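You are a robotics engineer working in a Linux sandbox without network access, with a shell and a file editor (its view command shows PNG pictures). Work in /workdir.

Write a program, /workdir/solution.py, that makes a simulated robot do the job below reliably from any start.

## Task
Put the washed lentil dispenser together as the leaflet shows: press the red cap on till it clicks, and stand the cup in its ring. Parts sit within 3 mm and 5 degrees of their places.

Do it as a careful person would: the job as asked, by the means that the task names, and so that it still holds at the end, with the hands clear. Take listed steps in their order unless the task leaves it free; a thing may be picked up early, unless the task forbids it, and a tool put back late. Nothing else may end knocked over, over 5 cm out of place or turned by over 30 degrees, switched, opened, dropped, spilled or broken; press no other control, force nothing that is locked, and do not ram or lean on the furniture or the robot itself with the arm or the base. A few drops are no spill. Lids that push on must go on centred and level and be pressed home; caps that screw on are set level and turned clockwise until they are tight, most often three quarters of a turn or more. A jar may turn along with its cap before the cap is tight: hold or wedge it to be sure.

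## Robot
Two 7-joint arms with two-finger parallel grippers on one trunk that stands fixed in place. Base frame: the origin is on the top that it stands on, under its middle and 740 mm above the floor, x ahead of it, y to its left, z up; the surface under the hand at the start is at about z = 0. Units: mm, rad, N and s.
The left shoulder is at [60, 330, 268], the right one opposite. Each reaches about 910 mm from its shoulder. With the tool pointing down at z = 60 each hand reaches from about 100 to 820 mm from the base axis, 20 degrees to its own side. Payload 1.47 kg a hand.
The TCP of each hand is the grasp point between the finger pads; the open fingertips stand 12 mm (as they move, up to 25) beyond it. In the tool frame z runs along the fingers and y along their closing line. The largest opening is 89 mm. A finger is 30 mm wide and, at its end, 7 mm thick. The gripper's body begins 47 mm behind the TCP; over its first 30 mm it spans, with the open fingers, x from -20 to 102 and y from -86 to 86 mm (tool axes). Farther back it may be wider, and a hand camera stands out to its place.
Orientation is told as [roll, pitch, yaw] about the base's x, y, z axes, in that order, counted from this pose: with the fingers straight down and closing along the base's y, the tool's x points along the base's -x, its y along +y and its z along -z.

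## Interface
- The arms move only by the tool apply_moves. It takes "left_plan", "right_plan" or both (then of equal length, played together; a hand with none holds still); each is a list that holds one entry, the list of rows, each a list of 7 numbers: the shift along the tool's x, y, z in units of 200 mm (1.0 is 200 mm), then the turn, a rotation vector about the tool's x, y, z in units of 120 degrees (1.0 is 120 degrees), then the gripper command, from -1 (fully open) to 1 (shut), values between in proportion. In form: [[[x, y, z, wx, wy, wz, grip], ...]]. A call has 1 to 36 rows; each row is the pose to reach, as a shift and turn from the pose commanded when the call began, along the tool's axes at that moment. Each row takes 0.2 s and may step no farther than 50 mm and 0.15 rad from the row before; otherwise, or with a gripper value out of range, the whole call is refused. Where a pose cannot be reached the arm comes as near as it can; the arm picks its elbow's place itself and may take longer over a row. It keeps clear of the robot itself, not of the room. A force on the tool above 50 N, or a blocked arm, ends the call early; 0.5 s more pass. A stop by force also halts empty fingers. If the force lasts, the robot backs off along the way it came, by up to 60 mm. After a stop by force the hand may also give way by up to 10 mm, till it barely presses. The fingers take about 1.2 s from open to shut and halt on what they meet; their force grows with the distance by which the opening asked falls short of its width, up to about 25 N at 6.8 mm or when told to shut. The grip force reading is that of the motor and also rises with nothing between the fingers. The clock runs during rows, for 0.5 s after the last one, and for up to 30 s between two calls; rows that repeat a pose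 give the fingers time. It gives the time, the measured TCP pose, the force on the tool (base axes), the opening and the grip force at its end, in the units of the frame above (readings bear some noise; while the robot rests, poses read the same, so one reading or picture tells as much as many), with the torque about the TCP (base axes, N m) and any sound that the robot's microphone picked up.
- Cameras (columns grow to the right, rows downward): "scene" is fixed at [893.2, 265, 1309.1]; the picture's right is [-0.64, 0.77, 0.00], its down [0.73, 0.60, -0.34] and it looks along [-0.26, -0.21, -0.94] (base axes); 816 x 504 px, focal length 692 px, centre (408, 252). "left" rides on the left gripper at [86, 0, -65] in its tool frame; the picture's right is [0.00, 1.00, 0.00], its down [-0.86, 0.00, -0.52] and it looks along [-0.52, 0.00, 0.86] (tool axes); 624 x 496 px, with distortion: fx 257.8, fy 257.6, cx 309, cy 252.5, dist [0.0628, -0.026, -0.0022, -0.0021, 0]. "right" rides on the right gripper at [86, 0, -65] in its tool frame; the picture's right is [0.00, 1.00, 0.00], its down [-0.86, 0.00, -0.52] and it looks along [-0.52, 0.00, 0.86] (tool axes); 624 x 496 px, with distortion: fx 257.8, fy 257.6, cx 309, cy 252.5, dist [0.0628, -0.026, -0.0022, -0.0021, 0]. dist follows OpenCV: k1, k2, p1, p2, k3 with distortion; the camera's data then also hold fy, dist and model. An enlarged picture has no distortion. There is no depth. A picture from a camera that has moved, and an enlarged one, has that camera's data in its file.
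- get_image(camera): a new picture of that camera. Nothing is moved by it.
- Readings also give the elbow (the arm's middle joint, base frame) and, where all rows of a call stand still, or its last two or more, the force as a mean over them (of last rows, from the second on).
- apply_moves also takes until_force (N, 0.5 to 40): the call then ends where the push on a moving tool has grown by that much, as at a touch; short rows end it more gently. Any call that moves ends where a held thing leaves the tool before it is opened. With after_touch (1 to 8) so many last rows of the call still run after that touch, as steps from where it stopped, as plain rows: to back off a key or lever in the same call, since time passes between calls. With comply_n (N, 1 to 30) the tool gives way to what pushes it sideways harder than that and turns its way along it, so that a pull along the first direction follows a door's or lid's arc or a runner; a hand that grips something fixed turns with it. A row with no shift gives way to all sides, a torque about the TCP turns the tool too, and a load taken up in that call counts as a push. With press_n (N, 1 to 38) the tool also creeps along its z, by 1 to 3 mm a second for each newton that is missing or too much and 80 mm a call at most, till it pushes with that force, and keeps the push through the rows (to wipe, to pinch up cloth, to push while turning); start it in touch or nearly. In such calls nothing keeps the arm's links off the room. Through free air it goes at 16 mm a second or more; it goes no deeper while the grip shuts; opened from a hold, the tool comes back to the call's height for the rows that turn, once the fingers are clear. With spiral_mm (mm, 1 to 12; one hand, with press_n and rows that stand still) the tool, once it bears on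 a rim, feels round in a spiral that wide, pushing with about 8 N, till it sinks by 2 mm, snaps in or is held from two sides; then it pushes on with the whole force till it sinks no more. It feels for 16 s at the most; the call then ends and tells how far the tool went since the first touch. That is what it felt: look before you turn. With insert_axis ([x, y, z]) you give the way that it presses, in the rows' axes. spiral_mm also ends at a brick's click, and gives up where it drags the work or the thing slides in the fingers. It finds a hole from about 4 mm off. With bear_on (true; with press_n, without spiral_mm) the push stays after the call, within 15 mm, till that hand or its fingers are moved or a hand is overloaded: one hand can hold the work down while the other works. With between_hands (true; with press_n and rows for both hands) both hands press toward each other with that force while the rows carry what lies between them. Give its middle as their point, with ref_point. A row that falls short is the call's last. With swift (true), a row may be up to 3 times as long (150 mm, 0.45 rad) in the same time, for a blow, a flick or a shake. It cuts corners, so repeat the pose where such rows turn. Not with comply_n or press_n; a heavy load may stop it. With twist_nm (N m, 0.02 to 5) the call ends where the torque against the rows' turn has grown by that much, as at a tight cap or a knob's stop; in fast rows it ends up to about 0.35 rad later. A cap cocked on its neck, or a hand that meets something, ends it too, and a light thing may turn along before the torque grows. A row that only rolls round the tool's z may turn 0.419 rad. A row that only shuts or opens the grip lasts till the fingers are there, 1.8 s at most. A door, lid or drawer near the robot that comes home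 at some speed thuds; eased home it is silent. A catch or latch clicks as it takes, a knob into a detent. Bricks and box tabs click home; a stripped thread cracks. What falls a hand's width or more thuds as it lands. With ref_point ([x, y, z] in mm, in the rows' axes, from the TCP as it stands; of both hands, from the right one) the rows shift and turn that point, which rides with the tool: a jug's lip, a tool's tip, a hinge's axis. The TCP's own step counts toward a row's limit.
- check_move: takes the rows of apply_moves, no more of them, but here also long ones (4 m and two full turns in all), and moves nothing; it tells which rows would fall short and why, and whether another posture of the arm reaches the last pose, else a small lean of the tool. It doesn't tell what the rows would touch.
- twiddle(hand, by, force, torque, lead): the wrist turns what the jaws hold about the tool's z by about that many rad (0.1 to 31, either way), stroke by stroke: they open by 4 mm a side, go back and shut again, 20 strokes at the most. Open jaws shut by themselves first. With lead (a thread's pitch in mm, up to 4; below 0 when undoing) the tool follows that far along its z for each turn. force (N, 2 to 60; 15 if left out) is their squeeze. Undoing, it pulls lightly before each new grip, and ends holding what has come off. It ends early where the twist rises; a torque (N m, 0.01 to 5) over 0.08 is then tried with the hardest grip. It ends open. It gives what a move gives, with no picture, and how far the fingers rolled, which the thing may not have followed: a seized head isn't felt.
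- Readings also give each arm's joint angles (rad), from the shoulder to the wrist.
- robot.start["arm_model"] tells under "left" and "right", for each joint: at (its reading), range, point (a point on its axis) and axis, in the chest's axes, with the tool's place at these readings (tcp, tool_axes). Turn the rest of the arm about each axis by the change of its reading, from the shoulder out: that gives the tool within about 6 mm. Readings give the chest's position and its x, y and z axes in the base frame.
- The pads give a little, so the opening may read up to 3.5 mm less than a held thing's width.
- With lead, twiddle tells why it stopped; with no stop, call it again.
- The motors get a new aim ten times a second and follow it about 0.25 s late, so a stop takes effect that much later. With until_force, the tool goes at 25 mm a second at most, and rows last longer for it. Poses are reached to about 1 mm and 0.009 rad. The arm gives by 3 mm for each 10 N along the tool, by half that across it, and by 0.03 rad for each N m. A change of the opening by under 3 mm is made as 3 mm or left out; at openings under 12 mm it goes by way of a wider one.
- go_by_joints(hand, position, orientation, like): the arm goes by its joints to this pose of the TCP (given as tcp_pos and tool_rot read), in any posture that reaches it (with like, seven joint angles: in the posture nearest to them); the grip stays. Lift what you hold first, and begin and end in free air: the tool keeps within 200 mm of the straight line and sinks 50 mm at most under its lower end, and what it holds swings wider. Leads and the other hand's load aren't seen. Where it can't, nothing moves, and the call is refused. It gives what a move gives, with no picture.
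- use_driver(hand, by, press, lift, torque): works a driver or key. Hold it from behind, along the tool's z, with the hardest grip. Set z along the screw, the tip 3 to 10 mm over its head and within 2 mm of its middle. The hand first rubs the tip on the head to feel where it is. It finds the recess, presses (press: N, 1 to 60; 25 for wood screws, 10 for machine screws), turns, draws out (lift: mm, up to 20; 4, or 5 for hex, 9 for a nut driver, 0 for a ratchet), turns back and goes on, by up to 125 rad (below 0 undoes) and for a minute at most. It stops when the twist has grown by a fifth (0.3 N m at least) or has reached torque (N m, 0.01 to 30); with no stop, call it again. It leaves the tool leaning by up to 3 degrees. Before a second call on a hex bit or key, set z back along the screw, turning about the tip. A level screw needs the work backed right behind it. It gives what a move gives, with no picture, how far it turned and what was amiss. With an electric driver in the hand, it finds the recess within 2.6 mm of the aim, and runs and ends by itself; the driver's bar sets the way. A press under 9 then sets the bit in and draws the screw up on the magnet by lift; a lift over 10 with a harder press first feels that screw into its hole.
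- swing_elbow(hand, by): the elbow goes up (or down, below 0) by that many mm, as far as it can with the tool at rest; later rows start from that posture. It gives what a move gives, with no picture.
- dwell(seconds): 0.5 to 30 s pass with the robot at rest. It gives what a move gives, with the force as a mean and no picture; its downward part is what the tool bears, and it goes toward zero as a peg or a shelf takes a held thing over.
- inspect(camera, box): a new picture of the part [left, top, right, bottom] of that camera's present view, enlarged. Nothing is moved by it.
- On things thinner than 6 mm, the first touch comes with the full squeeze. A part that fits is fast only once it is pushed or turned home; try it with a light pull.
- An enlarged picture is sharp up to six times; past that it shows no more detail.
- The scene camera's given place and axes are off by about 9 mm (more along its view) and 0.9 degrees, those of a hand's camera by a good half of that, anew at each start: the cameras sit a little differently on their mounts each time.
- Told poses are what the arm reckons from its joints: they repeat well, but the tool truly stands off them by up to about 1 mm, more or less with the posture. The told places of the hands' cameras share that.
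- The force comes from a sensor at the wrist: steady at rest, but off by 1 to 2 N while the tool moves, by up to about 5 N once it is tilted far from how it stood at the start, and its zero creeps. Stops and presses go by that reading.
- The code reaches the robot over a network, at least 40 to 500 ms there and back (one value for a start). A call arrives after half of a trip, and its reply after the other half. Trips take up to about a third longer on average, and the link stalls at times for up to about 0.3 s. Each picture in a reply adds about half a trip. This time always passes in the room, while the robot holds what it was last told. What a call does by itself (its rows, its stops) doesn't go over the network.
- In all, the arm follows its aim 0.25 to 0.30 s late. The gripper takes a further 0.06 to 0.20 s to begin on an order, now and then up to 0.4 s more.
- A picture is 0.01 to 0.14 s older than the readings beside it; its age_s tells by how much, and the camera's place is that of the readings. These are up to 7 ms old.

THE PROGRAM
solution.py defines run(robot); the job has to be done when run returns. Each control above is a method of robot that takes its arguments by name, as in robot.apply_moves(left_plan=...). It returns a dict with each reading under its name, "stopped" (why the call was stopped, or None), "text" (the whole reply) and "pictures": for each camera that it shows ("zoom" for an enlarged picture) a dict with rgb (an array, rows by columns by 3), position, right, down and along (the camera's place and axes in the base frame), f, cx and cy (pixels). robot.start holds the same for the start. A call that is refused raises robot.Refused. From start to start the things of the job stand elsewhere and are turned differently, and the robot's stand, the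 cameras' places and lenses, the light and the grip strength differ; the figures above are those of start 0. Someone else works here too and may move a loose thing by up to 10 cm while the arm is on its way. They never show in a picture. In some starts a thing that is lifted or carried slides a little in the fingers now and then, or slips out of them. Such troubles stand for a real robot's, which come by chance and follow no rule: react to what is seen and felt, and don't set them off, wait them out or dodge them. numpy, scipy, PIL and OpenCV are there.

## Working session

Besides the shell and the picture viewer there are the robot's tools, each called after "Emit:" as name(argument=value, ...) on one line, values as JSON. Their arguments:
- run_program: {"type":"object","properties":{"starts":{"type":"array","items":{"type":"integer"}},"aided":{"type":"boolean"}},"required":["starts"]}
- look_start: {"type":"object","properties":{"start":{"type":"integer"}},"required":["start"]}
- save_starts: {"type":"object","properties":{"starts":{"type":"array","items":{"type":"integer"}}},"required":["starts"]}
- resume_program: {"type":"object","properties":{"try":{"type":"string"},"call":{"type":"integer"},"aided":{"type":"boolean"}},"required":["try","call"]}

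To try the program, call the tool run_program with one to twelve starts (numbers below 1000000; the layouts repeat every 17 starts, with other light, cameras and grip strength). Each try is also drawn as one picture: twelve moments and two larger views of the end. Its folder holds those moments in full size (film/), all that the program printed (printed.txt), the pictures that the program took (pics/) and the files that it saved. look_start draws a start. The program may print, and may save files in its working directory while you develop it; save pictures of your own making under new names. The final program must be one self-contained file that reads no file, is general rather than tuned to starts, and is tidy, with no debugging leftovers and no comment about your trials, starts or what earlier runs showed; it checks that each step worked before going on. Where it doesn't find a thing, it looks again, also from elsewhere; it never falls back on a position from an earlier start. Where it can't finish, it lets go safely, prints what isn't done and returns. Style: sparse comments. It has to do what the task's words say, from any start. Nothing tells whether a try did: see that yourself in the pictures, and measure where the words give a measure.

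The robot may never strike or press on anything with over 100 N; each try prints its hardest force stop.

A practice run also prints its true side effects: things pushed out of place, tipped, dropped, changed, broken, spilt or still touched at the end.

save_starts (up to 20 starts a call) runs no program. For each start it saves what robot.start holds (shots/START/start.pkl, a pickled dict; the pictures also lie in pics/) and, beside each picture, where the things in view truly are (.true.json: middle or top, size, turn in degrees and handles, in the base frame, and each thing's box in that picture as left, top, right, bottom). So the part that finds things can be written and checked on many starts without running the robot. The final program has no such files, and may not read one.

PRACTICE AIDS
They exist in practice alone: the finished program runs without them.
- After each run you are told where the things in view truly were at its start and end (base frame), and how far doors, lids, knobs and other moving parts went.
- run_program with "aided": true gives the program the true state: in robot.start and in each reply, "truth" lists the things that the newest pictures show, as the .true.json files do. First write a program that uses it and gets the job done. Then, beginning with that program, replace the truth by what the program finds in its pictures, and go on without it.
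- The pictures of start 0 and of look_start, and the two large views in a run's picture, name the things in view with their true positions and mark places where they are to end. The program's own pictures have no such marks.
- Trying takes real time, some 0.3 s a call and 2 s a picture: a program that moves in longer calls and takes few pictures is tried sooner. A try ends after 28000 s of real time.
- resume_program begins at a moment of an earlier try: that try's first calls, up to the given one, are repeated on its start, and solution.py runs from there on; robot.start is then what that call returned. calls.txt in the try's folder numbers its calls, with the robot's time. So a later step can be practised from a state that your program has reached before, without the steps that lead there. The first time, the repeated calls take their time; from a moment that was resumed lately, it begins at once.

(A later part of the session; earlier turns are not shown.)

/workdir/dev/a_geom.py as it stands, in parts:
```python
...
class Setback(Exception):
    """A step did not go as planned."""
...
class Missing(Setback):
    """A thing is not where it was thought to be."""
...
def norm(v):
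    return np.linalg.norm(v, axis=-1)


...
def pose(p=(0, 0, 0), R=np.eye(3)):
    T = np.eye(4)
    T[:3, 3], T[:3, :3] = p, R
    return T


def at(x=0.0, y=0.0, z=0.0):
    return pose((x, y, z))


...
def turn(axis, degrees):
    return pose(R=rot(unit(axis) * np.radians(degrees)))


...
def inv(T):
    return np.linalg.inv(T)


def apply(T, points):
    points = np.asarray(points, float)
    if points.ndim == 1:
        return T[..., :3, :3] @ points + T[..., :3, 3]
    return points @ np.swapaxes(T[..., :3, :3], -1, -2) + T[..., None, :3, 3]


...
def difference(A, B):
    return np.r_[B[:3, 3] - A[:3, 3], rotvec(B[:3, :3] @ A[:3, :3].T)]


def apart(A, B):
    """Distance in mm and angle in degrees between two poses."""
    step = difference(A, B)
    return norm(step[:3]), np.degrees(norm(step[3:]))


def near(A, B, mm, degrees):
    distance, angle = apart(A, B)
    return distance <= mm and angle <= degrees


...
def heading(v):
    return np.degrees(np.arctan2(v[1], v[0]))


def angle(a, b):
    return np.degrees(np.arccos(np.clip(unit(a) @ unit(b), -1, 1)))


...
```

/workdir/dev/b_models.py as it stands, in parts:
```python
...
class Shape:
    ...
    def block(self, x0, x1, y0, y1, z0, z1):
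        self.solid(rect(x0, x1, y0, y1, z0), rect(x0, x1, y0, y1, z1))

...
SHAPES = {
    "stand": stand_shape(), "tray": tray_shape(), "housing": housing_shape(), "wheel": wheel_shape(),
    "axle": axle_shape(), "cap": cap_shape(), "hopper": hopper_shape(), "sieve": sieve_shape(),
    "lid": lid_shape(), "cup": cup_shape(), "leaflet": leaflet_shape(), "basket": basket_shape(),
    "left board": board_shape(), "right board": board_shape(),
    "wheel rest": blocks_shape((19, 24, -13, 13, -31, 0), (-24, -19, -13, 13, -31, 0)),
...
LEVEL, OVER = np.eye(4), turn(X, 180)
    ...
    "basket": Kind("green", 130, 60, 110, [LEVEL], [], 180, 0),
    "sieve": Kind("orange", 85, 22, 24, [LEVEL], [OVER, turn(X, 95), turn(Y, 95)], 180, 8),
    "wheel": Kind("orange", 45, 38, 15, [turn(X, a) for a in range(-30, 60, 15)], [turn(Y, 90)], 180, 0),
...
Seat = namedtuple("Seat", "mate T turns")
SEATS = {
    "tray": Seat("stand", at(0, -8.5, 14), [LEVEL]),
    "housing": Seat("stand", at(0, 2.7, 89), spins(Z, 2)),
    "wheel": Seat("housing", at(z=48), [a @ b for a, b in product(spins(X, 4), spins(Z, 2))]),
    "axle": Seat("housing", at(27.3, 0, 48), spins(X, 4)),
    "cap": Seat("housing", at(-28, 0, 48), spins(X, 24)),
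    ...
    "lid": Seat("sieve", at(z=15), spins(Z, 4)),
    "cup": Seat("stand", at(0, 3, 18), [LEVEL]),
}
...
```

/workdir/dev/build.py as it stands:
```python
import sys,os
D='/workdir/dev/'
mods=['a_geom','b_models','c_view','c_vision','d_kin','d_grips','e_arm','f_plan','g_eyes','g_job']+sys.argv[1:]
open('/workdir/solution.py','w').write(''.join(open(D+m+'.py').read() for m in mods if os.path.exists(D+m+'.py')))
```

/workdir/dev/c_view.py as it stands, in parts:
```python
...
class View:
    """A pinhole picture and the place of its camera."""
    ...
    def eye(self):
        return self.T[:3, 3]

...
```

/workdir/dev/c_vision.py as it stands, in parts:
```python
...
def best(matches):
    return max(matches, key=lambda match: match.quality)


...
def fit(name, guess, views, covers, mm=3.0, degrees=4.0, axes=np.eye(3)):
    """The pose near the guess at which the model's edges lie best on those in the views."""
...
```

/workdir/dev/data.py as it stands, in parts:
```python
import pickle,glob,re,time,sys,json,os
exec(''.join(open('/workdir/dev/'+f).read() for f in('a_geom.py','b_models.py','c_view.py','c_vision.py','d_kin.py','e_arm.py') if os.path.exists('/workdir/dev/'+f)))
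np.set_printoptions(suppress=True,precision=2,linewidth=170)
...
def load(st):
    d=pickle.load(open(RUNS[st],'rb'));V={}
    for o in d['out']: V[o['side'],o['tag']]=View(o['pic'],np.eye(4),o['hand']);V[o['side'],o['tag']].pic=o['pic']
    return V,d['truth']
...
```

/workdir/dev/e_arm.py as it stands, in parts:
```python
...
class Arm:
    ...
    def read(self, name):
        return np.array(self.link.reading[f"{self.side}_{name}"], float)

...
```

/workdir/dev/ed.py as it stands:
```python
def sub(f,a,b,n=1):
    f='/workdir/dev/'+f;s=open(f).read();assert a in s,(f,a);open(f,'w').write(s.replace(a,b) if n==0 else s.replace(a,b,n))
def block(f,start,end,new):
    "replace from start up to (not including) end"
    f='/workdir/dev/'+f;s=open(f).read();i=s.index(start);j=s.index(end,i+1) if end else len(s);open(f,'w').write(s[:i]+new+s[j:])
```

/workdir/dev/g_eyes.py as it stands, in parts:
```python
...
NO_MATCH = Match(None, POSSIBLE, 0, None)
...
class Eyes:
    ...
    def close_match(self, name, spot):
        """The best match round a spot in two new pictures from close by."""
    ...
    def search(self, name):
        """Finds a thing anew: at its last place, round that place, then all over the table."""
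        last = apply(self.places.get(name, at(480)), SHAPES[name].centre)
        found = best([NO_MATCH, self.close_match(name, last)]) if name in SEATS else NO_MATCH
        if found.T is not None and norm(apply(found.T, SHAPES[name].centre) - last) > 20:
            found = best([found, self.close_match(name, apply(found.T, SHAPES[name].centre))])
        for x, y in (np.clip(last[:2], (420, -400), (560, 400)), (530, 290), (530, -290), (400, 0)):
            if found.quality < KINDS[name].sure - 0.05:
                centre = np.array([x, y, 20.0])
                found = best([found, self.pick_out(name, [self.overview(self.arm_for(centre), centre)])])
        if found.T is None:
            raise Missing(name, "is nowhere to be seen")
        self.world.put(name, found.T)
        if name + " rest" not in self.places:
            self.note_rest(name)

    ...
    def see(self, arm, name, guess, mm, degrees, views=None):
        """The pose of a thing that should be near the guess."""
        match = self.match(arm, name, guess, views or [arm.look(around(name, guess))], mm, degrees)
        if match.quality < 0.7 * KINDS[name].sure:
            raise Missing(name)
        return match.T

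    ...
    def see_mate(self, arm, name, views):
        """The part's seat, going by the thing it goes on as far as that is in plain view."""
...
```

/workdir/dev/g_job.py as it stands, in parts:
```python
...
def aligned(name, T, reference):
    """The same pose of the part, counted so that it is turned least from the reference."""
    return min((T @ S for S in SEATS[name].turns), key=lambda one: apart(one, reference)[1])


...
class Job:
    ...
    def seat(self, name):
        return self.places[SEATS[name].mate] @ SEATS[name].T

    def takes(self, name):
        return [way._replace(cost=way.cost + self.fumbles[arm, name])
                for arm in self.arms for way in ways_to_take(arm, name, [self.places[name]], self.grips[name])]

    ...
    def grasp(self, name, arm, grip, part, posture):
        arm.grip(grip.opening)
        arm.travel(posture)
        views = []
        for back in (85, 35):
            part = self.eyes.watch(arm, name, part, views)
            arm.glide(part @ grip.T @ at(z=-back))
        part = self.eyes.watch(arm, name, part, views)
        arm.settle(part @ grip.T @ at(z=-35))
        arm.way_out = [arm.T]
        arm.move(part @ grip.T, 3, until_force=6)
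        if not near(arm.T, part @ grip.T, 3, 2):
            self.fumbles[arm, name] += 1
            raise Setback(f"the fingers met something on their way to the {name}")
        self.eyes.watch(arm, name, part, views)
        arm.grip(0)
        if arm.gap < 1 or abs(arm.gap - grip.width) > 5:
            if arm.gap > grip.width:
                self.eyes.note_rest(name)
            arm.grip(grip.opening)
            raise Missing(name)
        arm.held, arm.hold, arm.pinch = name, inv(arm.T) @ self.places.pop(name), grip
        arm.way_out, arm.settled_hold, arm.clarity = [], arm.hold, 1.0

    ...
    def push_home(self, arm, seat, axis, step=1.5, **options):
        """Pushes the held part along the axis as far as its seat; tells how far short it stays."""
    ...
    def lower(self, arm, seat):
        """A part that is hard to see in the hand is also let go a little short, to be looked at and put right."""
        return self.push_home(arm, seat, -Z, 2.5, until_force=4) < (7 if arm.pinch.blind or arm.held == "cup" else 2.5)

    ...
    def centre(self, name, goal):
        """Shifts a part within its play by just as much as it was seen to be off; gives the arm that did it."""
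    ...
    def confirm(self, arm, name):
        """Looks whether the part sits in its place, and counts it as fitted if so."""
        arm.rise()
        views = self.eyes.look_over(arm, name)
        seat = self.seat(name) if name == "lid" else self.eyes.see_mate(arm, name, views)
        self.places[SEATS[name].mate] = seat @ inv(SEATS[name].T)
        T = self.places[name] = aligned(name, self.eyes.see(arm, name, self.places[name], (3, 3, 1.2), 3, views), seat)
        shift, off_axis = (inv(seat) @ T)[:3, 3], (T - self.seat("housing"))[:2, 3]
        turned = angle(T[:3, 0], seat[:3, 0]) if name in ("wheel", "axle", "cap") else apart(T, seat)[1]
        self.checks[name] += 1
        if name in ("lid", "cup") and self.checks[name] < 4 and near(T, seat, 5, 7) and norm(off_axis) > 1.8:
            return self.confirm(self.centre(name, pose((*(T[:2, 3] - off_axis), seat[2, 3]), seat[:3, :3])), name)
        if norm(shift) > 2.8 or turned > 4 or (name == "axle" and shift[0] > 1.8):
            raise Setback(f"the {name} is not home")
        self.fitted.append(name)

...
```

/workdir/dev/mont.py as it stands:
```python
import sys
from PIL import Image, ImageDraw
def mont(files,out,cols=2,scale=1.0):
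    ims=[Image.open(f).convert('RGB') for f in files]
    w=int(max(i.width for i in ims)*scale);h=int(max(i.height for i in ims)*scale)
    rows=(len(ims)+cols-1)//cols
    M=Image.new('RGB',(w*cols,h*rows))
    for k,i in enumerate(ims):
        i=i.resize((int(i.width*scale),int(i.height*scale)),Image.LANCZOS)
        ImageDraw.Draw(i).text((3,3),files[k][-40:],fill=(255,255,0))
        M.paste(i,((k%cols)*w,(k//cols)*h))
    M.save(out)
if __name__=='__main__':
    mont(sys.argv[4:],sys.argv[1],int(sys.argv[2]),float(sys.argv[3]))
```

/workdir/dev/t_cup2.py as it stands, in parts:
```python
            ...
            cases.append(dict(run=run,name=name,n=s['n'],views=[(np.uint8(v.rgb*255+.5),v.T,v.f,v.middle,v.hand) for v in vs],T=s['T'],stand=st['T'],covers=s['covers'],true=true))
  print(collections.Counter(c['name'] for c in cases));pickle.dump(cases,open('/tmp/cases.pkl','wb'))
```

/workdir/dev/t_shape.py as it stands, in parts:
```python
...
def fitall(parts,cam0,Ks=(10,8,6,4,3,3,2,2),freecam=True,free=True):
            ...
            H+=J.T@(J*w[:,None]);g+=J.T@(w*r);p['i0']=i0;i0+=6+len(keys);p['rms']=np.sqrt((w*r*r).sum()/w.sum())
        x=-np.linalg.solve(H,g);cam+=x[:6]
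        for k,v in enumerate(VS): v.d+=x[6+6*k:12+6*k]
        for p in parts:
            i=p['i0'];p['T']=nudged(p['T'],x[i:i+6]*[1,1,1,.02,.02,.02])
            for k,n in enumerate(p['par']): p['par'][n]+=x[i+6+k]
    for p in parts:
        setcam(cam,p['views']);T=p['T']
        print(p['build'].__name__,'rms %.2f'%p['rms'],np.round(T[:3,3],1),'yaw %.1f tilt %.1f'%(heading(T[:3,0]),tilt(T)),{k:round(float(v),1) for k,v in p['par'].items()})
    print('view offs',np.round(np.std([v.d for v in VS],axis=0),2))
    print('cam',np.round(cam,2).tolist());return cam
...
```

```bash
cd /workdir/dev; cat > t_cup3.py <<'EOF'
from t_cup import *
cases=pickle.load(open('/tmp/cases.pkl','rb'))
def mk(c):
    vs=[]
    for rgb,T,f,mid,hand in c['views']:
        vs.append(View(dict(position=T[:3,3],right=T[:3,0],down=T[:3,1],along=T[:3,2],f=f,cx=mid[0],cy=mid[1],rgb=rgb),np.eye(4),hand))
    return vs
R=collections.defaultdict(list)
for c in cases:
    n=c['name']
    if n not in sys.argv[1]: continue
    vs=mk(c);St=c['stand'];cov=dict(c['covers']);cov[n]=c['T'];true=c['true']
    def put(key,Ts,T): R[n,key].append(apply(inv(Ts)@T,SHAPES[n].centre)-true)
    put('A now',St,c['T'])
    z={'cup':18,'lid':248}[n]
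    def level(Ts,T):
        L=inv(Ts)@T;return Ts@at(L[0,3],L[1,3],z)@turn(Z,heading(L[:3,0]))
    put('B z fixed',St,fit(n,level(St,c['T']),vs,cov,(3,3,.1),(.1,.1,3)).T)
    S2=fit('stand',St,vs,cov,2,.7).T
    put('C stand free',S2,c['T'])
    put('C2 stand free, z fixed',S2,fit(n,level(S2,c['T']),vs,cov,(3,3,.1),(.1,.1,3)).T)
    S3=fit('stand',St,vs,cov,2,(.05,.05,1)).T
    put('C3 stand shift free',S3,c['T'])
    put('C4 shift free, z fixed',S3,fit(n,level(S3,c['T']),vs,cov,(3,3,.1),(.1,.1,3)).T)
    for key,slack in (('D',(2,.7)),('E',(2,(.05,.05,1))),('F',((2,2,.1),(.05,.05,1)))):
        vs=mk(c)
        for v in vs:
            m=fit('stand',St,[v],cov,*slack);v.T=St@inv(m.T)@v.T
        put(key+' per view',St,fit(n,c['T'],vs,cov,(3,3,1.2),3).T)
        put(key+' per view z fixed',St,fit(n,level(St,c['T']),vs,cov,(3,3,.1),(.1,.1,3)).T)
for k in R:
    e=np.array(R[k]);r=np.sort(norm(e[:,:2]));print(k,len(e),'mean',e.mean(0),'sd',e.std(0),'rms %.2f'%np.sqrt((r**2).mean()),r[-5:])
EOF
export OMP_NUM_THREADS=1 OPENBLAS_NUM_THREADS=1; time python t_cup3.py cup,lid
```

```text
('cup', 'A now') 68 mean [-0.07 -0.15  1.05] sd [0.48 0.73 0.38] rms 0.89 [1.46 1.77 2.37 2.42 3.01]
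('cup', 'B z fixed') 68 mean [-0.03 -0.    0.74] sd [0.48 0.5  0.05] rms 0.69 [1.   1.21 1.3  1.43 1.62]
('cup', 'C stand free') 68 mean [-0.05 -0.09  1.02] sd [0.49 0.67 0.39] rms 0.83 [1.24 1.3  1.55 2.45 3.01]
('cup', 'C2 stand free, z fixed') 68 mean [-0.    0.04  0.74] sd [0.48 0.47 0.05] rms 0.68 [0.97 1.01 1.21 1.32 1.46]
('cup', 'C3 stand shift free') 68 mean [-0.07 -0.12  1.04] sd [0.48 0.68 0.37] rms 0.84 [1.29 1.42 1.59 2.44 3.06]
('cup', 'C4 shift free, z fixed') 68 mean [-0.02  0.02  0.74] sd [0.47 0.47 0.05] rms 0.67 [0.99 0.99 1.21 1.32 1.52]
('cup', 'D per view') 68 mean [-0.1  -0.19  1.  ] sd [0.48 0.75 0.38] rms 0.91 [1.52 1.75 2.06 2.63 3.41]
('cup', 'D per view z fixed') 68 mean [-0.05 -0.02  0.74] sd [0.48 0.48 0.04] rms 0.68 [1.05 1.13 1.2  1.26 1.54]
('cup', 'E per view') 68 mean [-0.09 -0.17  0.96] sd [0.49 0.81 0.42] rms 0.96 [1.52 2.23 2.38 2.69 3.46]
('cup', 'E per view z fixed') 68 mean [-0.04  0.    0.72] sd [0.48 0.52 0.05] rms 0.71 [1.26 1.37 1.38 1.54 1.65]
('cup', 'F per view') 68 mean [-0.08 -0.03  0.84] sd [0.49 0.78 0.49] rms 0.93 [1.44 1.67 2.43 2.61 3.48]
('cup', 'F per view z fixed') 68 mean [-0.04  0.05  0.71] sd [0.47 0.48 0.05] rms 0.68 [1.07 1.24 1.27 1.32 1.53]
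('lid', 'A now') 50 mean [0.07 0.4  0.13] sd [0.43 0.44 0.39] rms 0.74 [1.08 1.23 1.24 1.4  1.42]
('lid', 'B z fixed') 50 mean [0.03 0.37 0.54] sd [0.42 0.46 0.1 ] rms 0.72 [1.24 1.26 1.32 1.33 1.37]
('lid', 'C stand free') 50 mean [0.1  0.24 0.85] sd [0.7  0.62 0.57] rms 0.97 [1.54 1.73 1.91 1.99 2.64]
('lid', 'C2 stand free, z fixed') 50 mean [0.11 0.26 0.72] sd [0.73 0.6  0.12] rms 0.98 [1.76 1.97 2.   2.07 2.39]
('lid', 'C3 stand shift free') 50 mean [0.09 0.37 0.85] sd [0.42 0.45 0.57] rms 0.72 [1.07 1.19 1.19 1.32 1.42]
('lid', 'C4 shift free, z fixed') 50 mean [0.08 0.4  0.72] sd [0.41 0.45 0.12] rms 0.73 [1.18 1.19 1.3  1.39 1.5 ]
('lid', 'D per view') 50 mean [-0.    0.52  1.31] sd [0.61 0.53 0.68] rms 0.96 [1.4  1.46 1.53 1.56 1.76]
('lid', 'D per view z fixed') 50 mean [0.18 0.39 0.76] sd [0.77 0.68 0.09] rms 1.12 [1.61 1.73 1.89 2.9  3.22]
('lid', 'E per view') 50 mean [0.   0.42 0.63] sd [0.49 0.51 0.47] rms 0.82 [1.3  1.33 1.47 1.62 1.7 ]
('lid', 'E per view z fixed') 50 mean [0.   0.38 0.67] sd [0.46 0.51 0.1 ] rms 0.79 [1.28 1.36 1.44 1.6  1.64]
('lid', 'F per view') 50 mean [0.03 0.47 0.44] sd [0.49 0.48 0.37] rms 0.83 [1.35 1.37 1.4  1.56 1.63]
('lid', 'F per view z fixed') 50 mean [0.01 0.45 0.62] sd [0.47 0.52 0.12] rms 0.83 [1.38 1.41 1.43 1.53 1.59]
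real	3m12.234s
user	3m11.108s
sys	0m1.076s
```

```bash
cd /workdir/dev; cat > _e.py <<'EOF'
from ed import *
sub('g_job.py','''        T = self.places[name] = aligned(name, self.eyes.see(arm, name, self.places[name], (3, 3, 1.2), 3, views), seat)
''','''        T = aligned(name, self.eyes.see(arm, name, self.places[name], (3, 3, 1.2), 3, views), seat)
        if name == "cup" and near(T, seat, 5, 4):
            standing = pose((*T[:2, 3], seat[2, 3]), seat[:3, :3])
            T = self.eyes.see(arm, name, standing, (3, 3, 0.1), (0.1, 0.1, 3), views)
        self.places[name] = T
''')
EOF
python _e.py; python build.py; cat > t_lid102.py <<'EOF'
from t_cup import *
run='/workdir/runs/049_start102/pics/'
def V(n,cor=np.eye(4)):
    j=json.load(open(run+'%d_zoom.json'%n));j['rgb']=np.array(Image.open(run+'%d_zoom.png'%n));return View(j,cor,np.array([[0,0,-999.,1]]))
St=at(485,-23)@turn(Z,115)
P={'stand':St}
for n in SEATS: P[n]=P[SEATS[n].mate]@SEATS[n].T
for ns in ((778,782,785,788),(1032,1036,1039,1042)):
    vs=[V(n) for n in ns];cov={k:P[k] for k in P if k!='cup'}
    for v in vs:
        for mm,dg in ((8,1.5),(3,.8)):
            m=fit('stand',St,[v],cov,mm,dg);v.T=St@inv(m.T)@v.T
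    for n in ('hopper','sieve','lid'):
        m=fit(n,P[n],vs,cov,3,3);d=difference(LEVEL,inv(P[n])@m.T);print(ns[0],n,d[:3],np.degrees(d[3:]),m.quality,m.seen)
EOF
python t_lid102.py; cd ../runs/049_start102/pics;  python ../../../dev/mont.py /tmp/m.jpg 3 0.7 778_zoom.png 782_zoom.png 785_zoom.png 723_zoom.png 724_zoom.png 972_zoom.png
```

```text
778 hopper [3.25 0.26 1.57] [-1.02 -1.5  -0.32] 0.32334339522021965 0.8157894736842105
778 sieve [-1.2  -0.06  2.87] [-0.31 -0.09 -0.41] 0.3354694959080235 0.2546916890080429
778 lid [1.25 0.22 0.57] [-0.33  0.37 -0.32] 0.3210524983365773 2.1523809523809523
1032 hopper [ 1.8   0.47 -0.36] [1.12 0.04 0.35] 0.2557942147788861 0.8825910931174089
1032 sieve [-0.15  1.13  5.21] [ 1.   -2.55  0.19] 0.22157117429198508 1.0697050938337802
1032 lid [-0.51  0.15  1.53] [-1.3   0.72 -0.58] 0.2661274666853921 2.153968253968254
```

View /tmp/m.jpg

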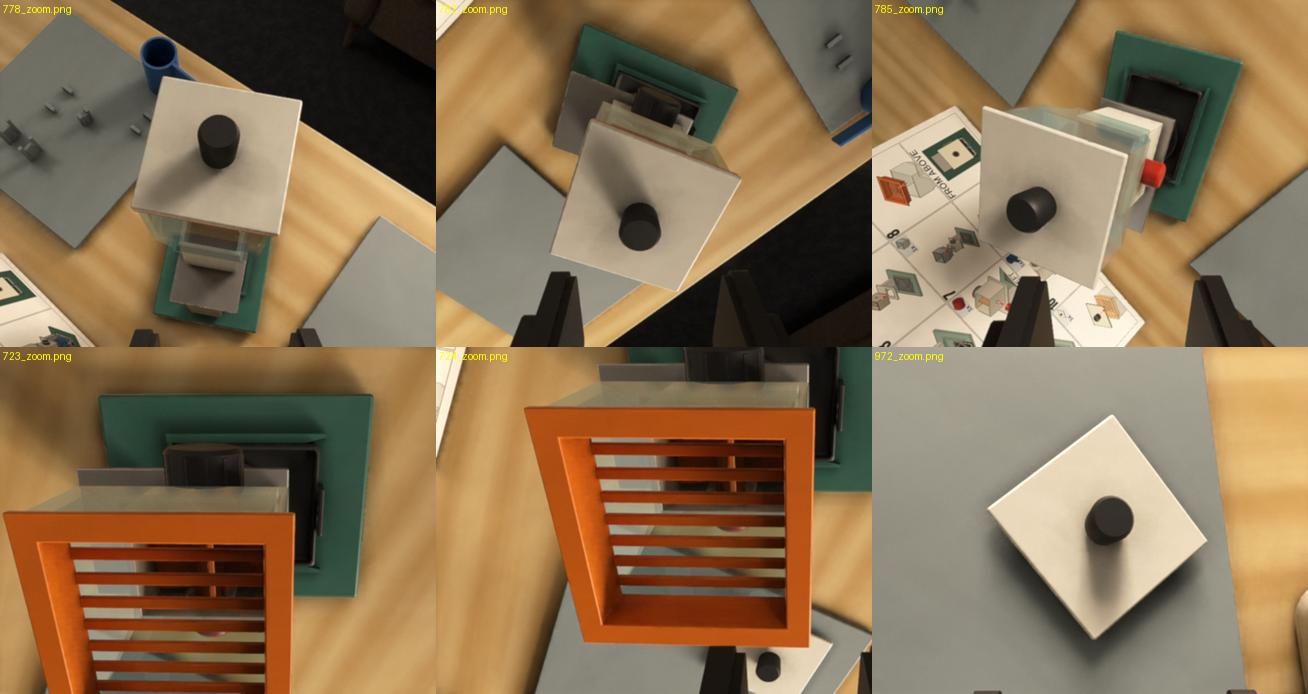

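```bash
cd /workdir/runs; python - <<'EOF'
import glob,re,numpy as np
np.set_printoptions(suppress=True,precision=1,linewidth=170)
S=[open(f).read() for f in sorted(glob.glob('03[79]_*/log.txt')+glob.glob('04[048]_*/log.txt'))]
for n in ('housing','wheel','hopper','sieve','lid','cup'):
    e=np.array([float(m.split()[-1]) for s in S for m in re.findall(r'entered %s \[(.*?)\]'%n,s)])
    b=np.array([float(m.split()[-1]) for s in S for m in re.findall(r'blocked %s \[(.*?)\]'%n,s)])
    print(n,'entered',e.mean().round(2),e.std().round(2),np.sort(e)[-6:],'blocked',np.sort(b)[:6])
for n in ('tray','housing','wheel','axle','cap','hopper','sieve','lid','cup'):
    c=np.array([[*map(float,a.split(',')),*map(float,b.split(','))] for s in S for a,b in re.findall(r'confirm %s (\S+)\|(\S+) axis'%n,s)])
    r=np.linalg.norm(c[:,:3],axis=1);ok=r<5
    print(n,'confirm mean',c[ok].mean(0),'sd',c[ok].std(0),np.sort(r)[-9:])
EOF
```

```text
housing entered 0.04 0.5 [0.7 0.7 0.8 1.  1.1 1.2] blocked [4.8 4.9]
wheel entered -0.28 0.41 [0.2 0.3 0.3 0.3 0.6 0.9] blocked [37.4 37.6 37.8 37.8 37.9 38. ]
hopper entered 0.26 0.47 [0.7 0.9 0.9 1.3 1.4 1.5] blocked []
sieve entered 0.07 0.54 [0.8 0.9 1.  1.  1.1 1.1] blocked []
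lid entered 0.44 0.68 [1.1 1.3 1.4 1.5 1.6 1.6] blocked [2.8 4. ]
cup entered 0.94 1.25 [2.1 2.2 2.3 3.2 3.2 6.1] blocked []
tray confirm mean [-0.2 -0.3 -0.   0.1 -0.3 -0.1] sd [0.5 0.5 0.7 0.4 1.2 0.3] [1.1 1.1 1.4 1.4 1.6 1.6 2.1 2.5 8.7]
housing confirm mean [ 0.  -0.2 -0.4 -0.1  0.  -0. ] sd [0.4 0.3 0.5 0.2 0.1 0.2] [0.9 0.9 1.  1.  1.1 1.2 1.3 1.6 1.7]
wheel confirm mean [ 0.   0.2 -0.1 -1.  -0.  -0. ] sd [0.3 0.4 0.4 3.5 0.3 0.3] [0.7 0.7 0.7 0.8 0.8 0.9 1.  1.  1.3]
axle confirm mean [ 0.1 -0.   0.6  0.  -0.2  0.2] sd [0.8 0.3 0.4 0.2 0.7 0.3] [1.1 1.2 1.3 1.4 1.5 1.5 1.6 4.1 5.3]
cap confirm mean [-0.7 -0.1  0.2  0.1 -0.2 -0. ] sd [0.7 0.4 0.6 0.3 0.4 0.2] [ 2.2  2.4  7.8  8.2  8.3  8.5  8.7 10.  10.9]
hopper confirm mean [-0.1 -0.   0.1  0.  -0.   0. ] sd [0.4 0.4 0.4 0.4 0.4 0.3] [0.8 0.9 1.  1.  1.  1.2 1.3 1.4 1.5]
sieve confirm mean [ 0.1  0.1 -0.2 -0.1  0.1  0. ] sd [0.7 0.7 0.5 0.3 0.5 0.4] [1.2 1.2 1.3 1.4 1.5 1.5 1.8 2.  2.2]
lid confirm mean [ 0.1  0.1  0.2  0.1  0.  -0.1] sd [1.  1.  0.7 0.3 0.6 0.3] [2.1 2.3 2.3 2.3 2.4 2.6 2.7 2.8 4.1]
cup confirm mean [-0.  -0.   0.4  0.1  0.   0. ] sd [0.8 1.2 0.3 0.3 0.3 0.5] [2.  2.1 2.2 2.3 2.3 2.5 2.7 2.7 3. ]
```

```bash
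cd /workdir/dev; cat > _e.py <<'EOF'
from ed import *
sub('g_job.py','''    def takes(self, name):''','''    def seat_by_stand(self, name):
        return self.places[name] if name == "stand" else self.seat_by_stand(SEATS[name].mate) @ SEATS[name].T

    def takes(self, name):''')
block('g_job.py','''        seat = self.seat(name) if name == "lid"''','''        self.fitted.append(name)''','''        seat = self.seat_by_stand(name) if name == "lid" else self.eyes.see_mate(arm, name, views)
        self.places[SEATS[name].mate] = seat @ inv(SEATS[name].T)
        T = aligned(name, self.eyes.see(arm, name, self.places[name], (3, 3, 1.2), 3, views), seat)
        if name == "cup" and near(T, seat, 5, 4):
            standing = pose((*T[:2, 3], seat[2, 3]), seat[:3, :3])
            T = self.eyes.see(arm, name, standing, (3, 3, 0.1), (0.1, 0.1, 3), views)
        self.places[name], shift = T, (inv(seat) @ T)[:3, 3]
        self.checks[name] += 1
        if name in ("lid", "cup") and self.checks[name] < 4 and near(T, seat, 5, 7) and norm(shift[:2]) > 1.7:
            return self.confirm(self.centre(name, seat), name)
        turned = angle(T[:3, 0], seat[:3, 0]) if name in ("wheel", "axle", "cap") else apart(T, seat)[1]
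        proud = (name == "axle" and shift[0] > 1.8) or (name == "lid" and angle(T[:3, 2], Z) > 2.5)
        if norm(shift) > 2.8 or turned > 4 or proud:
            raise Setback(f"the {name} is not home")
''')
sub('g_job.py','''        return self.push_home(arm, seat, -Z, 2.5, until_force=4) < (7 if arm.pinch.blind or arm.held == "cup" else 2.5)''','''        return self.push_home(arm, seat, -Z, 2.5, until_force=4) < (7 if arm.pinch.blind or arm.held == "cup" else 3.5)''')
sub('b_models.py','''"cup": Seat("stand", at(0, 3, 18), [LEVEL]),''','''"cup": Seat("stand", at(0, 2.7, 18), [LEVEL]),''')
EOF
python _e.py; python build.py; W=170 ./lg 050_start112 540 630 | grep -v "see stand"; grep "match sieve" ../runs/050_start112/log.txt | cut -c1-150
```

```text
541 see housing  q 0.60 seen 0.49 v1 d 0.4,0,-0.2|0,-0.1,-0.1 err 1.4,-0.3,0.1 y 18.3/-162 t 0.4/0
541 see hopper  q 0.54 seen 0.88 v1 d 0.9,1.2,-0.1|0.5,0,-0.1 err 1.3,0.1,-0.2 y 18.6/18 t 0.3/0
541 STATE ['tray', 'housing', 'wheel', 'axle', 'cap', 'hopper'] ('hopper',)
541 confirm hopper 0.2,0.5,-0.2|0.5,0.1,0.3 axis 0.5,0.1
541 PLAN sieve 1.1 right cost 1.1 grip [ 0.  39.6 34.8] z [ 0.  0. -1.] lean 0 DOWN None
542   move right 1 {} -> 509.1,61.5,336.2 F 0.1,-0.2,-0.4 gap 24.0 
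545 see sieve  q 0.85 seen 0.79 v1 d -0.8,0.3,1.4|0.2,-0.3,0 err 0.2,0.5,-1 y 163.7/163 t 0.4/0
548 see sieve  q 0.86 seen 0.79 v1 d -0.2,-0.2,0.2|0,0.1,0 err 0.1,0.3,-0.8 y 163.7/163 t 0.3/0
548 see sieve  q 0.83 seen 1.58 v2 d 0,-0.2,0.3|-0.1,0,0 err 0.2,0.4,-0.7 y 163.7/163 t 0.4/0
551 see sieve  q 0.05 seen 0.75 v1 d -1.1,0.4,1.1|-1,0.8,-1.5 err 65.2,15.9,0.4 y 162.3/159 t 1.2/0
551 PRINT Setback: the sieve is not where it should be.
569 PLAN sieve 1.1 right cost 1.1 grip [39.6  0.  34.8] z [ 0.  0. -1.] lean 2 DOWN None
572 see sieve  q 0.33 seen 0.77 v1 d -4.7,-0.4,-1.6|-0.6,5.3,-0.8 err 22.6,-9.9,-5.1 y 158.2/159 t 7.0/0
575 see sieve  q 0.39 seen 0.71 v1 d 0,1.7,2.8|-0.3,-6.8,0.8 err 21.4,-8.1,-2.3 y 159.1/159 t 0.4/0
575 see sieve  q 0.35 seen 1.51 v2 d 1,3.6,6.5|0.5,-9.5,1.2 err 21.9,-6.4,1.4 y 159.6/159 t 2.5/0
578 see sieve  q 0.44 seen 0.74 v1 d -0.9,-1.6,-3|-0.7,2.4,-0.6 err 21.5,-7.8,-1.5 y 159.1/159 t 0.3/0
578 see sieve  q 0.36 seen 2.22 v3 d -0.7,-1.6,-2.9|-0.9,1.6,-0.3 err 21.5,-7.8,-1.5 y 159.3/159 t 1.0/0
579   move right 1 {'until_force': 7} -> 486.9,-193.8,76.7 F 0.1,-0.2,-0.4 gap 24.0 
582   move right 12 {'until_force': 6} -> 487.2,-193.6,55.8 F 0.1,0.1,-0.6 gap 21.6 stopped in row 10 (right hand): the force on the tool changed by as much as was asked;
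582 PRINT Setback: the fingers met something on their way to the sieve.
583   move right 4 {'until_force': 12} -> 486.2,-192.6,77.2 F 0.4,-0.3,-0.8 gap 21.6 
586 PLAN sieve 1.3 left cost 1.3 grip [39.6  0.  34.8] z [ 0.  0. -1.] lean 1 DOWN None
588   move left 1 {} -> 349.6,339.9,397.6 F -0.1,0.4,-0.2 gap 23.2 
592 see sieve  q 0.39 seen 0.77 v1 d -2.2,0.5,-0.1|0.1,3.7,-1.2 err 20,-7.3,-1.6 y 158.2/159 t 2.9/0
595 see sieve  q 0.49 seen 0.76 v1 d -0.3,1.2,2.1|0.2,-4,0.8 err 19,-6.1,0.4 y 158.9/159 t 1.1/0
595 see sieve  q 0.34 seen 1.53 v2 d -0.7,0.7,2.1|1.1,3.2,0 err 19.9,-6.8,0.4 y 158.2/159 t 6.1/0
598 see sieve  q 0.49 seen 0.70 v1 d 0.1,-0.1,-1.1|-0.9,-5.8,0.4 err 18.9,-6.7,-0.6 y 158.7/159 t 0.3/0
598 see sieve  q 0.42 seen 2.23 v3 d 0.5,0.8,0.4|-0.7,-7.5,0.7 err 19.1,-5.9,0.9 y 159.0/159 t 1.4/0
599   move left 3 {'until_force': 7} -> 483.3,-192.9,79 F 0.2,0.3,0.1 gap 23.2 
602   move left 12 {'until_force': 6} -> 485,-191.5,57.1 F -0.8,0.9,1.1 gap 23.2 stopped in row 11 (left hand): the force on the tool changed by as much as was asked; the
602 PRINT Setback: the fingers met something on their way to the sieve.
603   move left 4 {'until_force': 12} -> 483.1,-191.5,79.7 F -0.1,0.4,-0.1 gap 23.2 
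606 PLAN sieve 4.1 right cost 4.1 grip [ 0.  39.6 34.8] z [ 0.  0. -1.] lean 1 DOWN None
611 see sieve  q 0.51 seen 0.79 v1 d -1.4,-0.4,-1.1|-0.5,2,0.4 err 18.1,-6.2,-0.3 y 159.4/159 t 0.7/0
614 see sieve  q 0.52 seen 0.79 v1 d -0.4,0.3,-0.4|0.3,-0.3,0 err 17.6,-6,-0.7 y 159.3/159 t 0.3/0
614 see sieve  q 0.51 seen 1.58 v2 d -0.1,0.1,0|0.1,-0.2,0 err 17.9,-6.2,-0.3 y 159.4/159 t 0.6/0
617 see sieve  q 0.48 seen 0.75 v1 d -0.2,0.2,-0.3|0.4,-0.1,-0.1 err 17.7,-6,-0.6 y 159.3/159 t 0.3/0
617 see sieve  q 0.50 seen 2.33 v3 d 0,0.1,-0.1|0.1,0,0 err 17.9,-6.1,-0.4 y 159.4/159 t 0.5/0
621   move right 12 {'until_force': 6} -> 506.9,-242.9,44.2 F 0.1,-0.4,-0.6 gap 21.6 
623 see sieve  q 0.44 seen 0.65 v1 d -0.4,0.2,-0.4|0.5,0.3,0.1 err 17.5,-6,-0.8 y 159.5/159 t 0.7/0
623 see sieve  q 0.47 seen 2.99 v4 d 0,0,0|0.1,0.2,0.1 err 17.9,-6.2,-0.4 y 159.4/159 t 0.7/0
624   move right 1 {} -> 506.9,-242.9,44.2 F 0.2,-0.5,-0.5 gap 8.8 
628 see sieve held q 0.41 seen 0.61 v1 d 0.3,-0.5,0.1|-0.4,0,1.1 err 18.2,-7.3,0.3 y 160.5/159 t 1.0/0
628 see_held SETBACK the sieve has slid in the fingers
628 PRINT Setback: the sieve has slid in the fingers.
63 match sieve [ 572. -180.   22.]  4 q 0.69 seen 2.89 err 1.1,0.3,-2.3 y 163.7/163 t 0.2/0
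561 match sieve [ 569.2 -184.6   19.3]  2 q 0.22 seen 1.52 err 45.9,-7.8,-2.9 y 159.1/159 t 1.4/0
561 match sieve [ 569.2 -184.6   19.3] upset 2 q 0.18 seen 0.74 err 55.3,-3,24.1 y -110.4/159 t 102.9/0
569 match sieve [ 548.9 -207.8   17.1]  2 q 0.41 seen 1.58 err 26.3,-9.6,-3.4 y 159.1/159 t 1.8/0
569 match sieve [ 548.9 -207.8   17.1] upset 2 q 0.26 seen 0.62 err 20.8,-5.1,-4.1 y -20.6/159 t 176.2/0
```

```bash
cd /workdir/runs; python - <<'EOF'
import glob,re,numpy as np
np.set_printoptions(suppress=True,precision=2,linewidth=170)
S=[open(f).read() for f in sorted(glob.glob('03[79]_*/log.txt')+glob.glob('04[048]_*/log.txt')+glob.glob('050_*/log.txt'))]
for n in ('tray','housing','wheel','axle','cap','hopper','sieve','lid','cup'):
    for kind,pat in (('match',r'match %s .* q (\S+) seen (\S+) err (\S+) y (\S+)/(\S+) t'),('see',r'see %s  q (\S+) seen (\S+) .* err (\S+) y (\S+)/(\S+) t')):
        R=np.array([(float(q),np.linalg.norm([*map(float,e.split(','))]),abs((float(a)-float(b)+(90 if n in('wheel','cap') else 0)+45)%90-45) if n not in('tray','cup') else abs((float(a)-float(b)+180)%360-180)) for s in S for q,se,e,a,b in re.findall(pat%n,s)])
        ok=(R[:,1]<8)&((R[:,2]<10)|(n in('wheel','cap','axle')))
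        print(n,kind,'true',ok.sum(),np.percentile(R[ok,0],[0,2,5,20,50]),'false',(~ok).sum(),np.sort(R[~ok,0])[-6:])
EOF
```

```text
tray match true 72 [0.37 0.39 0.4  0.43 0.48] false 59 [0.26 0.27 0.28 0.34 0.35 0.36]
tray see true 472 [0.31 0.4  0.42 0.47 0.52] false 9 [0.3  0.3  0.3  0.35 0.4  0.43]
housing match true 79 [0.29 0.38 0.39 0.48 0.55] false 67 [0.33 0.33 0.33 0.37 0.37 0.39]
housing see true 1288 [0.24 0.39 0.45 0.6  0.74] false 2 [0.08 0.29]
wheel match true 65 [0.34 0.36 0.37 0.44 0.49] false 89 [0.32 0.34 0.36 0.37 0.38 0.45]
wheel see true 369 [0.42 0.51 0.56 0.63 0.68] false 1 [0.26]
axle match true 56 [0.45 0.45 0.47 0.51 0.55] false 60 [0.23 0.24 0.24 0.24 0.27 0.35]
axle see true 461 [0.37 0.5  0.52 0.57 0.63] false 0 []
cap match true 81 [0.21 0.22 0.23 0.38 0.48] false 27 [0.53 0.56 0.62 0.68 0.8  0.81]
cap see true 532 [0.32 0.55 0.6  0.65 0.76] false 10 [0.31 0.37 0.49 0.49 0.52 0.6 ]
hopper match true 74 [0.15 0.17 0.21 0.32 0.39] false 73 [0.23 0.25 0.29 0.35 0.39 0.4 ]
hopper see true 540 [0.24 0.34 0.38 0.44 0.5 ] false 3 [0.15 0.17 0.19]
sieve match true 59 [0.28 0.52 0.55 0.6  0.66] false 12 [0.27 0.3  0.31 0.35 0.37 0.41]
sieve see true 538 [0.   0.43 0.52 0.67 0.74] false 19 [0.49 0.49 0.5  0.51 0.51 0.52]
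lid match true 64 [0.34 0.35 0.38 0.48 0.54] false 20 [0.24 0.28 0.36 0.36 0.38 0.39]
lid see true 511 [0.35 0.41 0.44 0.54 0.59] false 2 [0.03 0.03]
cup match true 99 [0.26 0.31 0.32 0.4  0.49] false 96 [0.43 0.43 0.44 0.45 0.46 0.49]
cup see true 795 [0.45 0.49 0.53 0.6  0.65] false 14 [0.56 0.57 0.58 0.59 0.61 0.61]
```

```bash
cd /workdir/runs; grep -E "see sieve  q 0\.[0-4]" 03[79]_*/log.txt 04[048]_*/log.txt 050_*/log.txt | grep -v 050_start112 | cut -c1-130 | head -30; grep -E "see cup  q" 03[79]_*/log.txt 04[048]_*/log.txt 050_*/log.txt | awk '{split($12,e,","); split($14,y,"/"); d=(y[1]-y[2]+540)%360-180; if (e[1]^2+e[2]^2+e[3]^2>64 || d>10 || d<-10) print}' | cut -c1-140
```

```text
037_start29/log.txt:667 see sieve  q 0.00 seen 0.00 d 0,0,0|0,0,0 err -0.2,0.1,-1.7 y 56.3/-124 t 0.2/0
037_start30/log.txt:574 see sieve  q 0.00 seen 0.00 d 0,0,0|0,0,0 err -0.1,1.3,-0.9 y -160.1/20 t 0.3/0
037_start32/log.txt:595 see sieve  q 0.00 seen 0.00 d 0,0,0|0,0,0 err 1.7,-0.1,-0.1 y -7.9/-8 t 0.7/0
037_start41/log.txt:520 see sieve  q 0.00 seen 0.00 d 0,0,0|0,0,0 err -0.2,0.1,-0.1 y -143.2/37 t 0.5/0
039_start45/log.txt:521 see sieve  q 0.43 seen 0.30 d -2.4,0.7,0.8|0.1,0,0.1 err -0.5,0.9,-2.3 y -144.2/35 t 0.8/0
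039_start46/log.txt:578 see sieve  q 0.47 seen 0.35 d 1.4,0.1,0.1|-0.1,-0.1,0.3 err 1.7,0.8,-1.1 y 57.5/-123 t 0.5/0
039_start46/log.txt:617 see sieve  q 0.39 seen 0.14 d -3.2,1.9,0.1|-0.1,-0.1,-0.2 err -0.4,1,-1 y 57.3/-123 t 0.4/0
039_start48/log.txt:841 see sieve  q 0.43 seen 0.30 d -0.7,-1.3,0.5|0,0,0.2 err -0.7,-0.9,0.6 y 60.1/-120 t 0.6/0
039_start49/log.txt:526 see sieve  q 0.49 seen 0.22 d 0.7,-0.4,-0.1|0,0,0.1 err 0.9,0.4,-1.3 y -7.8/172 t 0.6/0
039_start56/log.txt:583 see sieve  q 0.35 seen 0.28 d 0.9,-1,0.4|0,0,-0.3 err 1.2,0,-2.1 y 86.9/-93 t 0.7/0
040_start54/log.txt:498 see sieve  q 0.47 seen 0.36 v1 d 0.2,0.1,-0.4|-0.1,-0.3,-0.4 err 0.9,0.6,-1.1 y -179.8/1 t 0.4/0
040_start54/log.txt:501 see sieve  q 0.43 seen 0.16 v1 d -0.3,0.1,0|0,0,-0.1 err 0.4,0.5,-0.7 y -179.5/1 t 0.5/0
040_start54/log.txt:509 see sieve  q 0.44 seen 0.16 v1 d -1.2,-0.8,0|0,-0.1,-0.7 err 0.5,0.6,0.3 y 180.0/0 t 0.5/0
040_start54/log.txt:514 see sieve  q 0.45 seen 0.16 v1 d -1.4,-0.7,0|0,0,-0.5 err 0.3,0.7,0.3 y -179.9/0 t 0.5/0
044_start63/log.txt:615 see sieve  q 0.00 seen 0.00 v1 d 0,0,0|0,0,0 err -0.4,-1,-0.6 y 57.0/57 t 0.2/0
044_start67/log.txt:483 see sieve  q 0.49 seen 0.08 v1 d 0,0,0|0,0,-0.1 err -0.5,-0.6,-1.3 y -159.6/-159 t 0.7/0
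044_start68/log.txt:578 see sieve  q 0.41 seen 0.33 v1 d 0.6,0.6,0|-0.2,-0.1,-0.5 err -0.5,0.2,-1 y 115.1/-65 t 0.4/0
050_start102/log.txt:585 see sieve  q 0.00 seen 0.00 v1 d 0,0,0|0,0,0 err 1.1,0.2,-1 y 113.7/115 t 0.7/0
050_start115/log.txt:517 see sieve  q 0.48 seen 0.11 v1 d 0.2,-1.3,0|-0.2,-0.1,-0.2 err 0.4,-1.3,-1.7 y -159.9/20 t 0.4/0
050_start116/log.txt:603 see sieve  q 0.48 seen 0.30 v1 d 0.3,1,-0.2|0.1,-0.1,-0.1 err -0.5,0.8,-0.3 y 59.8/-120 t 0.6/0
050_start118/log.txt:460 see sieve  q 0.11 seen 0.77 v1 d -0.8,-1.3,-2.3|-1,-0.1,0.1 err -20.8,53.4,-3.9 y 90.4/87 t 1.3/0
040_start53/log.txt:767 see cup  q 0.11 seen 0.61 v1 d -0.8,-0.2,-0.1|1.6,1,-0.2 err -24.9,49.7,-0.9 y 11.5/14 t 2.3/0
040_start53/log.txt:779 see cup  q 0.57 seen 0.75 v1 d 0.1,-0.4,0.1|-0.1,0.1,2.6 err -29.6,14.4,0.7 y -66.0/14 t 0.1/0
040_start53/log.txt:782 see cup  q 0.59 seen 0.74 v1 d 0.2,-0.2,0.1|0,0.1,-0.4 err -29.4,14.3,0.9 y -66.3/14 t 0.1/0
040_start53/log.txt:782 see cup  q 0.56 seen 1.49 v2 d 0.1,-0.1,0.1|0,0,3.9 err -28.7,12.8,0.8 y -62.0/14 t 0.1/0
040_start53/log.txt:785 see cup  q 0.61 seen 0.72 v1 d 0.4,-0.2,0.3|0.1,0,1.3 err -28,12,1 y -60.8/14 t 0.2/0
040_start53/log.txt:785 see cup  q 0.53 seen 2.21 v3 d 0.1,-0.1,0.1|0,0,1.9 err -28.2,12,0.9 y -60.2/14 t 0.1/0
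040_start53/log.txt:791 see cup  q 0.61 seen 0.70 v1 d 0.4,-0.2,0.1|0.1,0,-0.9 err -28,12,1 y -61.1/14 t 0.2/0
040_start53/log.txt:791 see cup  q 0.52 seen 2.92 v4 d 0.1,0,0|0,0,1.9 err -27.7,11.2,0.9 y -58.3/14 t 0.1/0
044_start63/log.txt:727 see cup  q 0.08 seen 0.55 v1 d 0.5,-0.1,1.2|0.2,1.8,0 err -35.2,73.4,1.5 y -109.3/-104 t 1.6/0
044_start74/log.txt:684 see cup  q 0.58 seen 0.60 v1 d -1,1.4,-2.4|5.3,-4.5,1.2 err -1.6,-1.6,-1.5 y -149.8/-139 t 91.8/90
048_start71/log.txt:617 see cup  q 0.05 seen 0.75 v1 d 0,-1.2,1.4|1.4,-0.2,-0.4 err -91.2,-0.7,0.6 y -173.7/-164 t 88.9/90
050_start117/log.txt:599 see cup  q 0.02 seen 0.70 v1 d -0.4,-0.7,-0.2|0.5,0.1,-0.6 err 49.1,-33.2,-0.1 y 106.5/113 t 0.6/0
```

```bash
cd /workdir/dev; cat > _e.py <<'EOF'
from ed import *
sub('b_models.py','''[OVER, turn(X, 95), turn(Y, 95)], 180, 8),''','''[OVER, turn(X, 95), turn(Y, 95)], 180, 8, 0.55),''')
block('g_eyes.py','''        last = apply(self.places.get(name, at(480))''','''        for x, y in (np.clip(last''','''        last = spot = apply(self.places.get(name, at(480)), SHAPES[name].centre)
        found = NO_MATCH
        for _ in range(4 * (name in SEATS)):
            found = best([found, self.close_match(name, spot)])
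            if found.T is None or norm(apply(found.T, SHAPES[name].centre) - spot) < 15:
                break
            spot = apply(found.T, SHAPES[name].centre)
''')
sub('g_job.py','''            raise Setback(f"the fingers met something on their way to the {name}")''','''            raise Missing(name, "was not reached: the fingers met something")''')
EOF
python _e.py; python build.py; python t_unused.py | grep -v "name _"; awk 'length>120 {print FILENAME": "FNR": "length}' [a-g]_*.py; sed -n '/def search/,/def survey/p' g_eyes.py; cat x_base.py | head -40
```

```text
    def search(self, name):
        """Finds a thing anew: at its last place, round that place, then all over the table."""
        last = spot = apply(self.places.get(name, at(480)), SHAPES[name].centre)
        found = NO_MATCH
        for _ in range(4 * (name in SEATS)):
            found = best([found, self.close_match(name, spot)])
            if found.T is None or norm(apply(found.T, SHAPES[name].centre) - spot) < 15:
                break
            spot = apply(found.T, SHAPES[name].centre)
        for x, y in (np.clip(last[:2], (420, -400), (560, 400)), (530, 290), (530, -290), (400, 0)):
            if found.quality < KINDS[name].sure - 0.05:
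                centre = np.array([x, y, 20.0])
                found = best([found, self.pick_out(name, [self.overview(self.arm_for(centre), centre)])])
        if found.T is None:
            raise Missing(name, "is nowhere to be seen")
        self.world.put(name, found.T)
        if name + " rest" not in self.places:
            self.note_rest(name)

    def survey(self):
import numpy as np, time
from scipy.spatial.transform import Rotation as Rot
R0=np.diag([-1.,1,-1])
def rz(a): return Rot.from_euler('z',a).as_matrix()
def ry(a): return Rot.from_euler('y',a).as_matrix()
def rx(a): return Rot.from_euler('x',a).as_matrix()
D=np.radians
class Arm:
    def __init__(s,robot,name):
        s.r=robot;s.n=name;s.read(robot.start);s.g=1-2*robot.start[name+'_finger_gap']/88.8;s.g=max(-1,s.g)
    def read(s,r):
        s.last=r
        s.p=np.array(r[s.n+'_tcp_pos'],float);s.R=Rot.from_euler('xyz',r[s.n+'_tool_rot']).as_matrix()@R0
    def rows(s,p,R,g,step=40,ang=0.12):
        d=s.R.T@(p-s.p);w=Rot.from_matrix(s.R.T@R).as_rotvec()
        n=int(max(1,np.ceil(np.linalg.norm(d)/step),np.ceil(np.linalg.norm(w)/ang)))
        return [[*(d*k/n/200),*(w*k/n/(2*np.pi/3)),g] for k in range(1,n+1)]
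    def go(s,p,R=None,g=None,step=40,hold=0,**kw):
        R=s.R if R is None else R; s.g=s.g if g is None else g
        p=np.array(p,float)
        while True:
            rows=s.rows(p,R,s.g,step); rows+=[rows[-1]]*hold
            r=getattr(s.r,'apply_moves')(**{s.n+'_plan':[[list(map(float,q)) for q in rows[:36]]]},**kw);s.read(r)
            if len(rows)<=36 or r['stopped']: return r
    def look(s,t,az,el,dist,size=None,name=None):
        # camera looks at t from azimuth az (direction camera->target), el below horizontal
        R=rz(D(az))@ry(D(el-58.9))@R0
        al=R@np.array([-0.517,0,0.856])
        p=np.array(t)-al*dist-R@np.array([86,0,-65.])
        r=s.go(p,R)
        if np.linalg.norm(s.p-p)>3: print('short',s.p,p,r['stopped'])
        if size: return s.zoom(t,size)
    def zoom(s,t,size):
        c=s.p+s.R@np.array([86,0,-65.]);v=s.R.T@(np.array(t)-c)
        x,y,z=v[1],v@np.array([-0.856,0,-0.517]),v@np.array([-0.517,0,0.856])
        u,w=309+257.8*x/z,252.5+257.8*y/z;h=257.8*size/2/z
        return s.r.inspect(camera=s.n,box=[float(q) for q in(u-h*1.258,w-h,u+h*1.258,w+h)])
```

```bash
cd /workdir/dev; python build.py x_log; python -c "import ast;ast.parse(open('/workdir/solution.py').read())"; ls resume.pkl 2>/dev/null
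```

```text
(no output)
```

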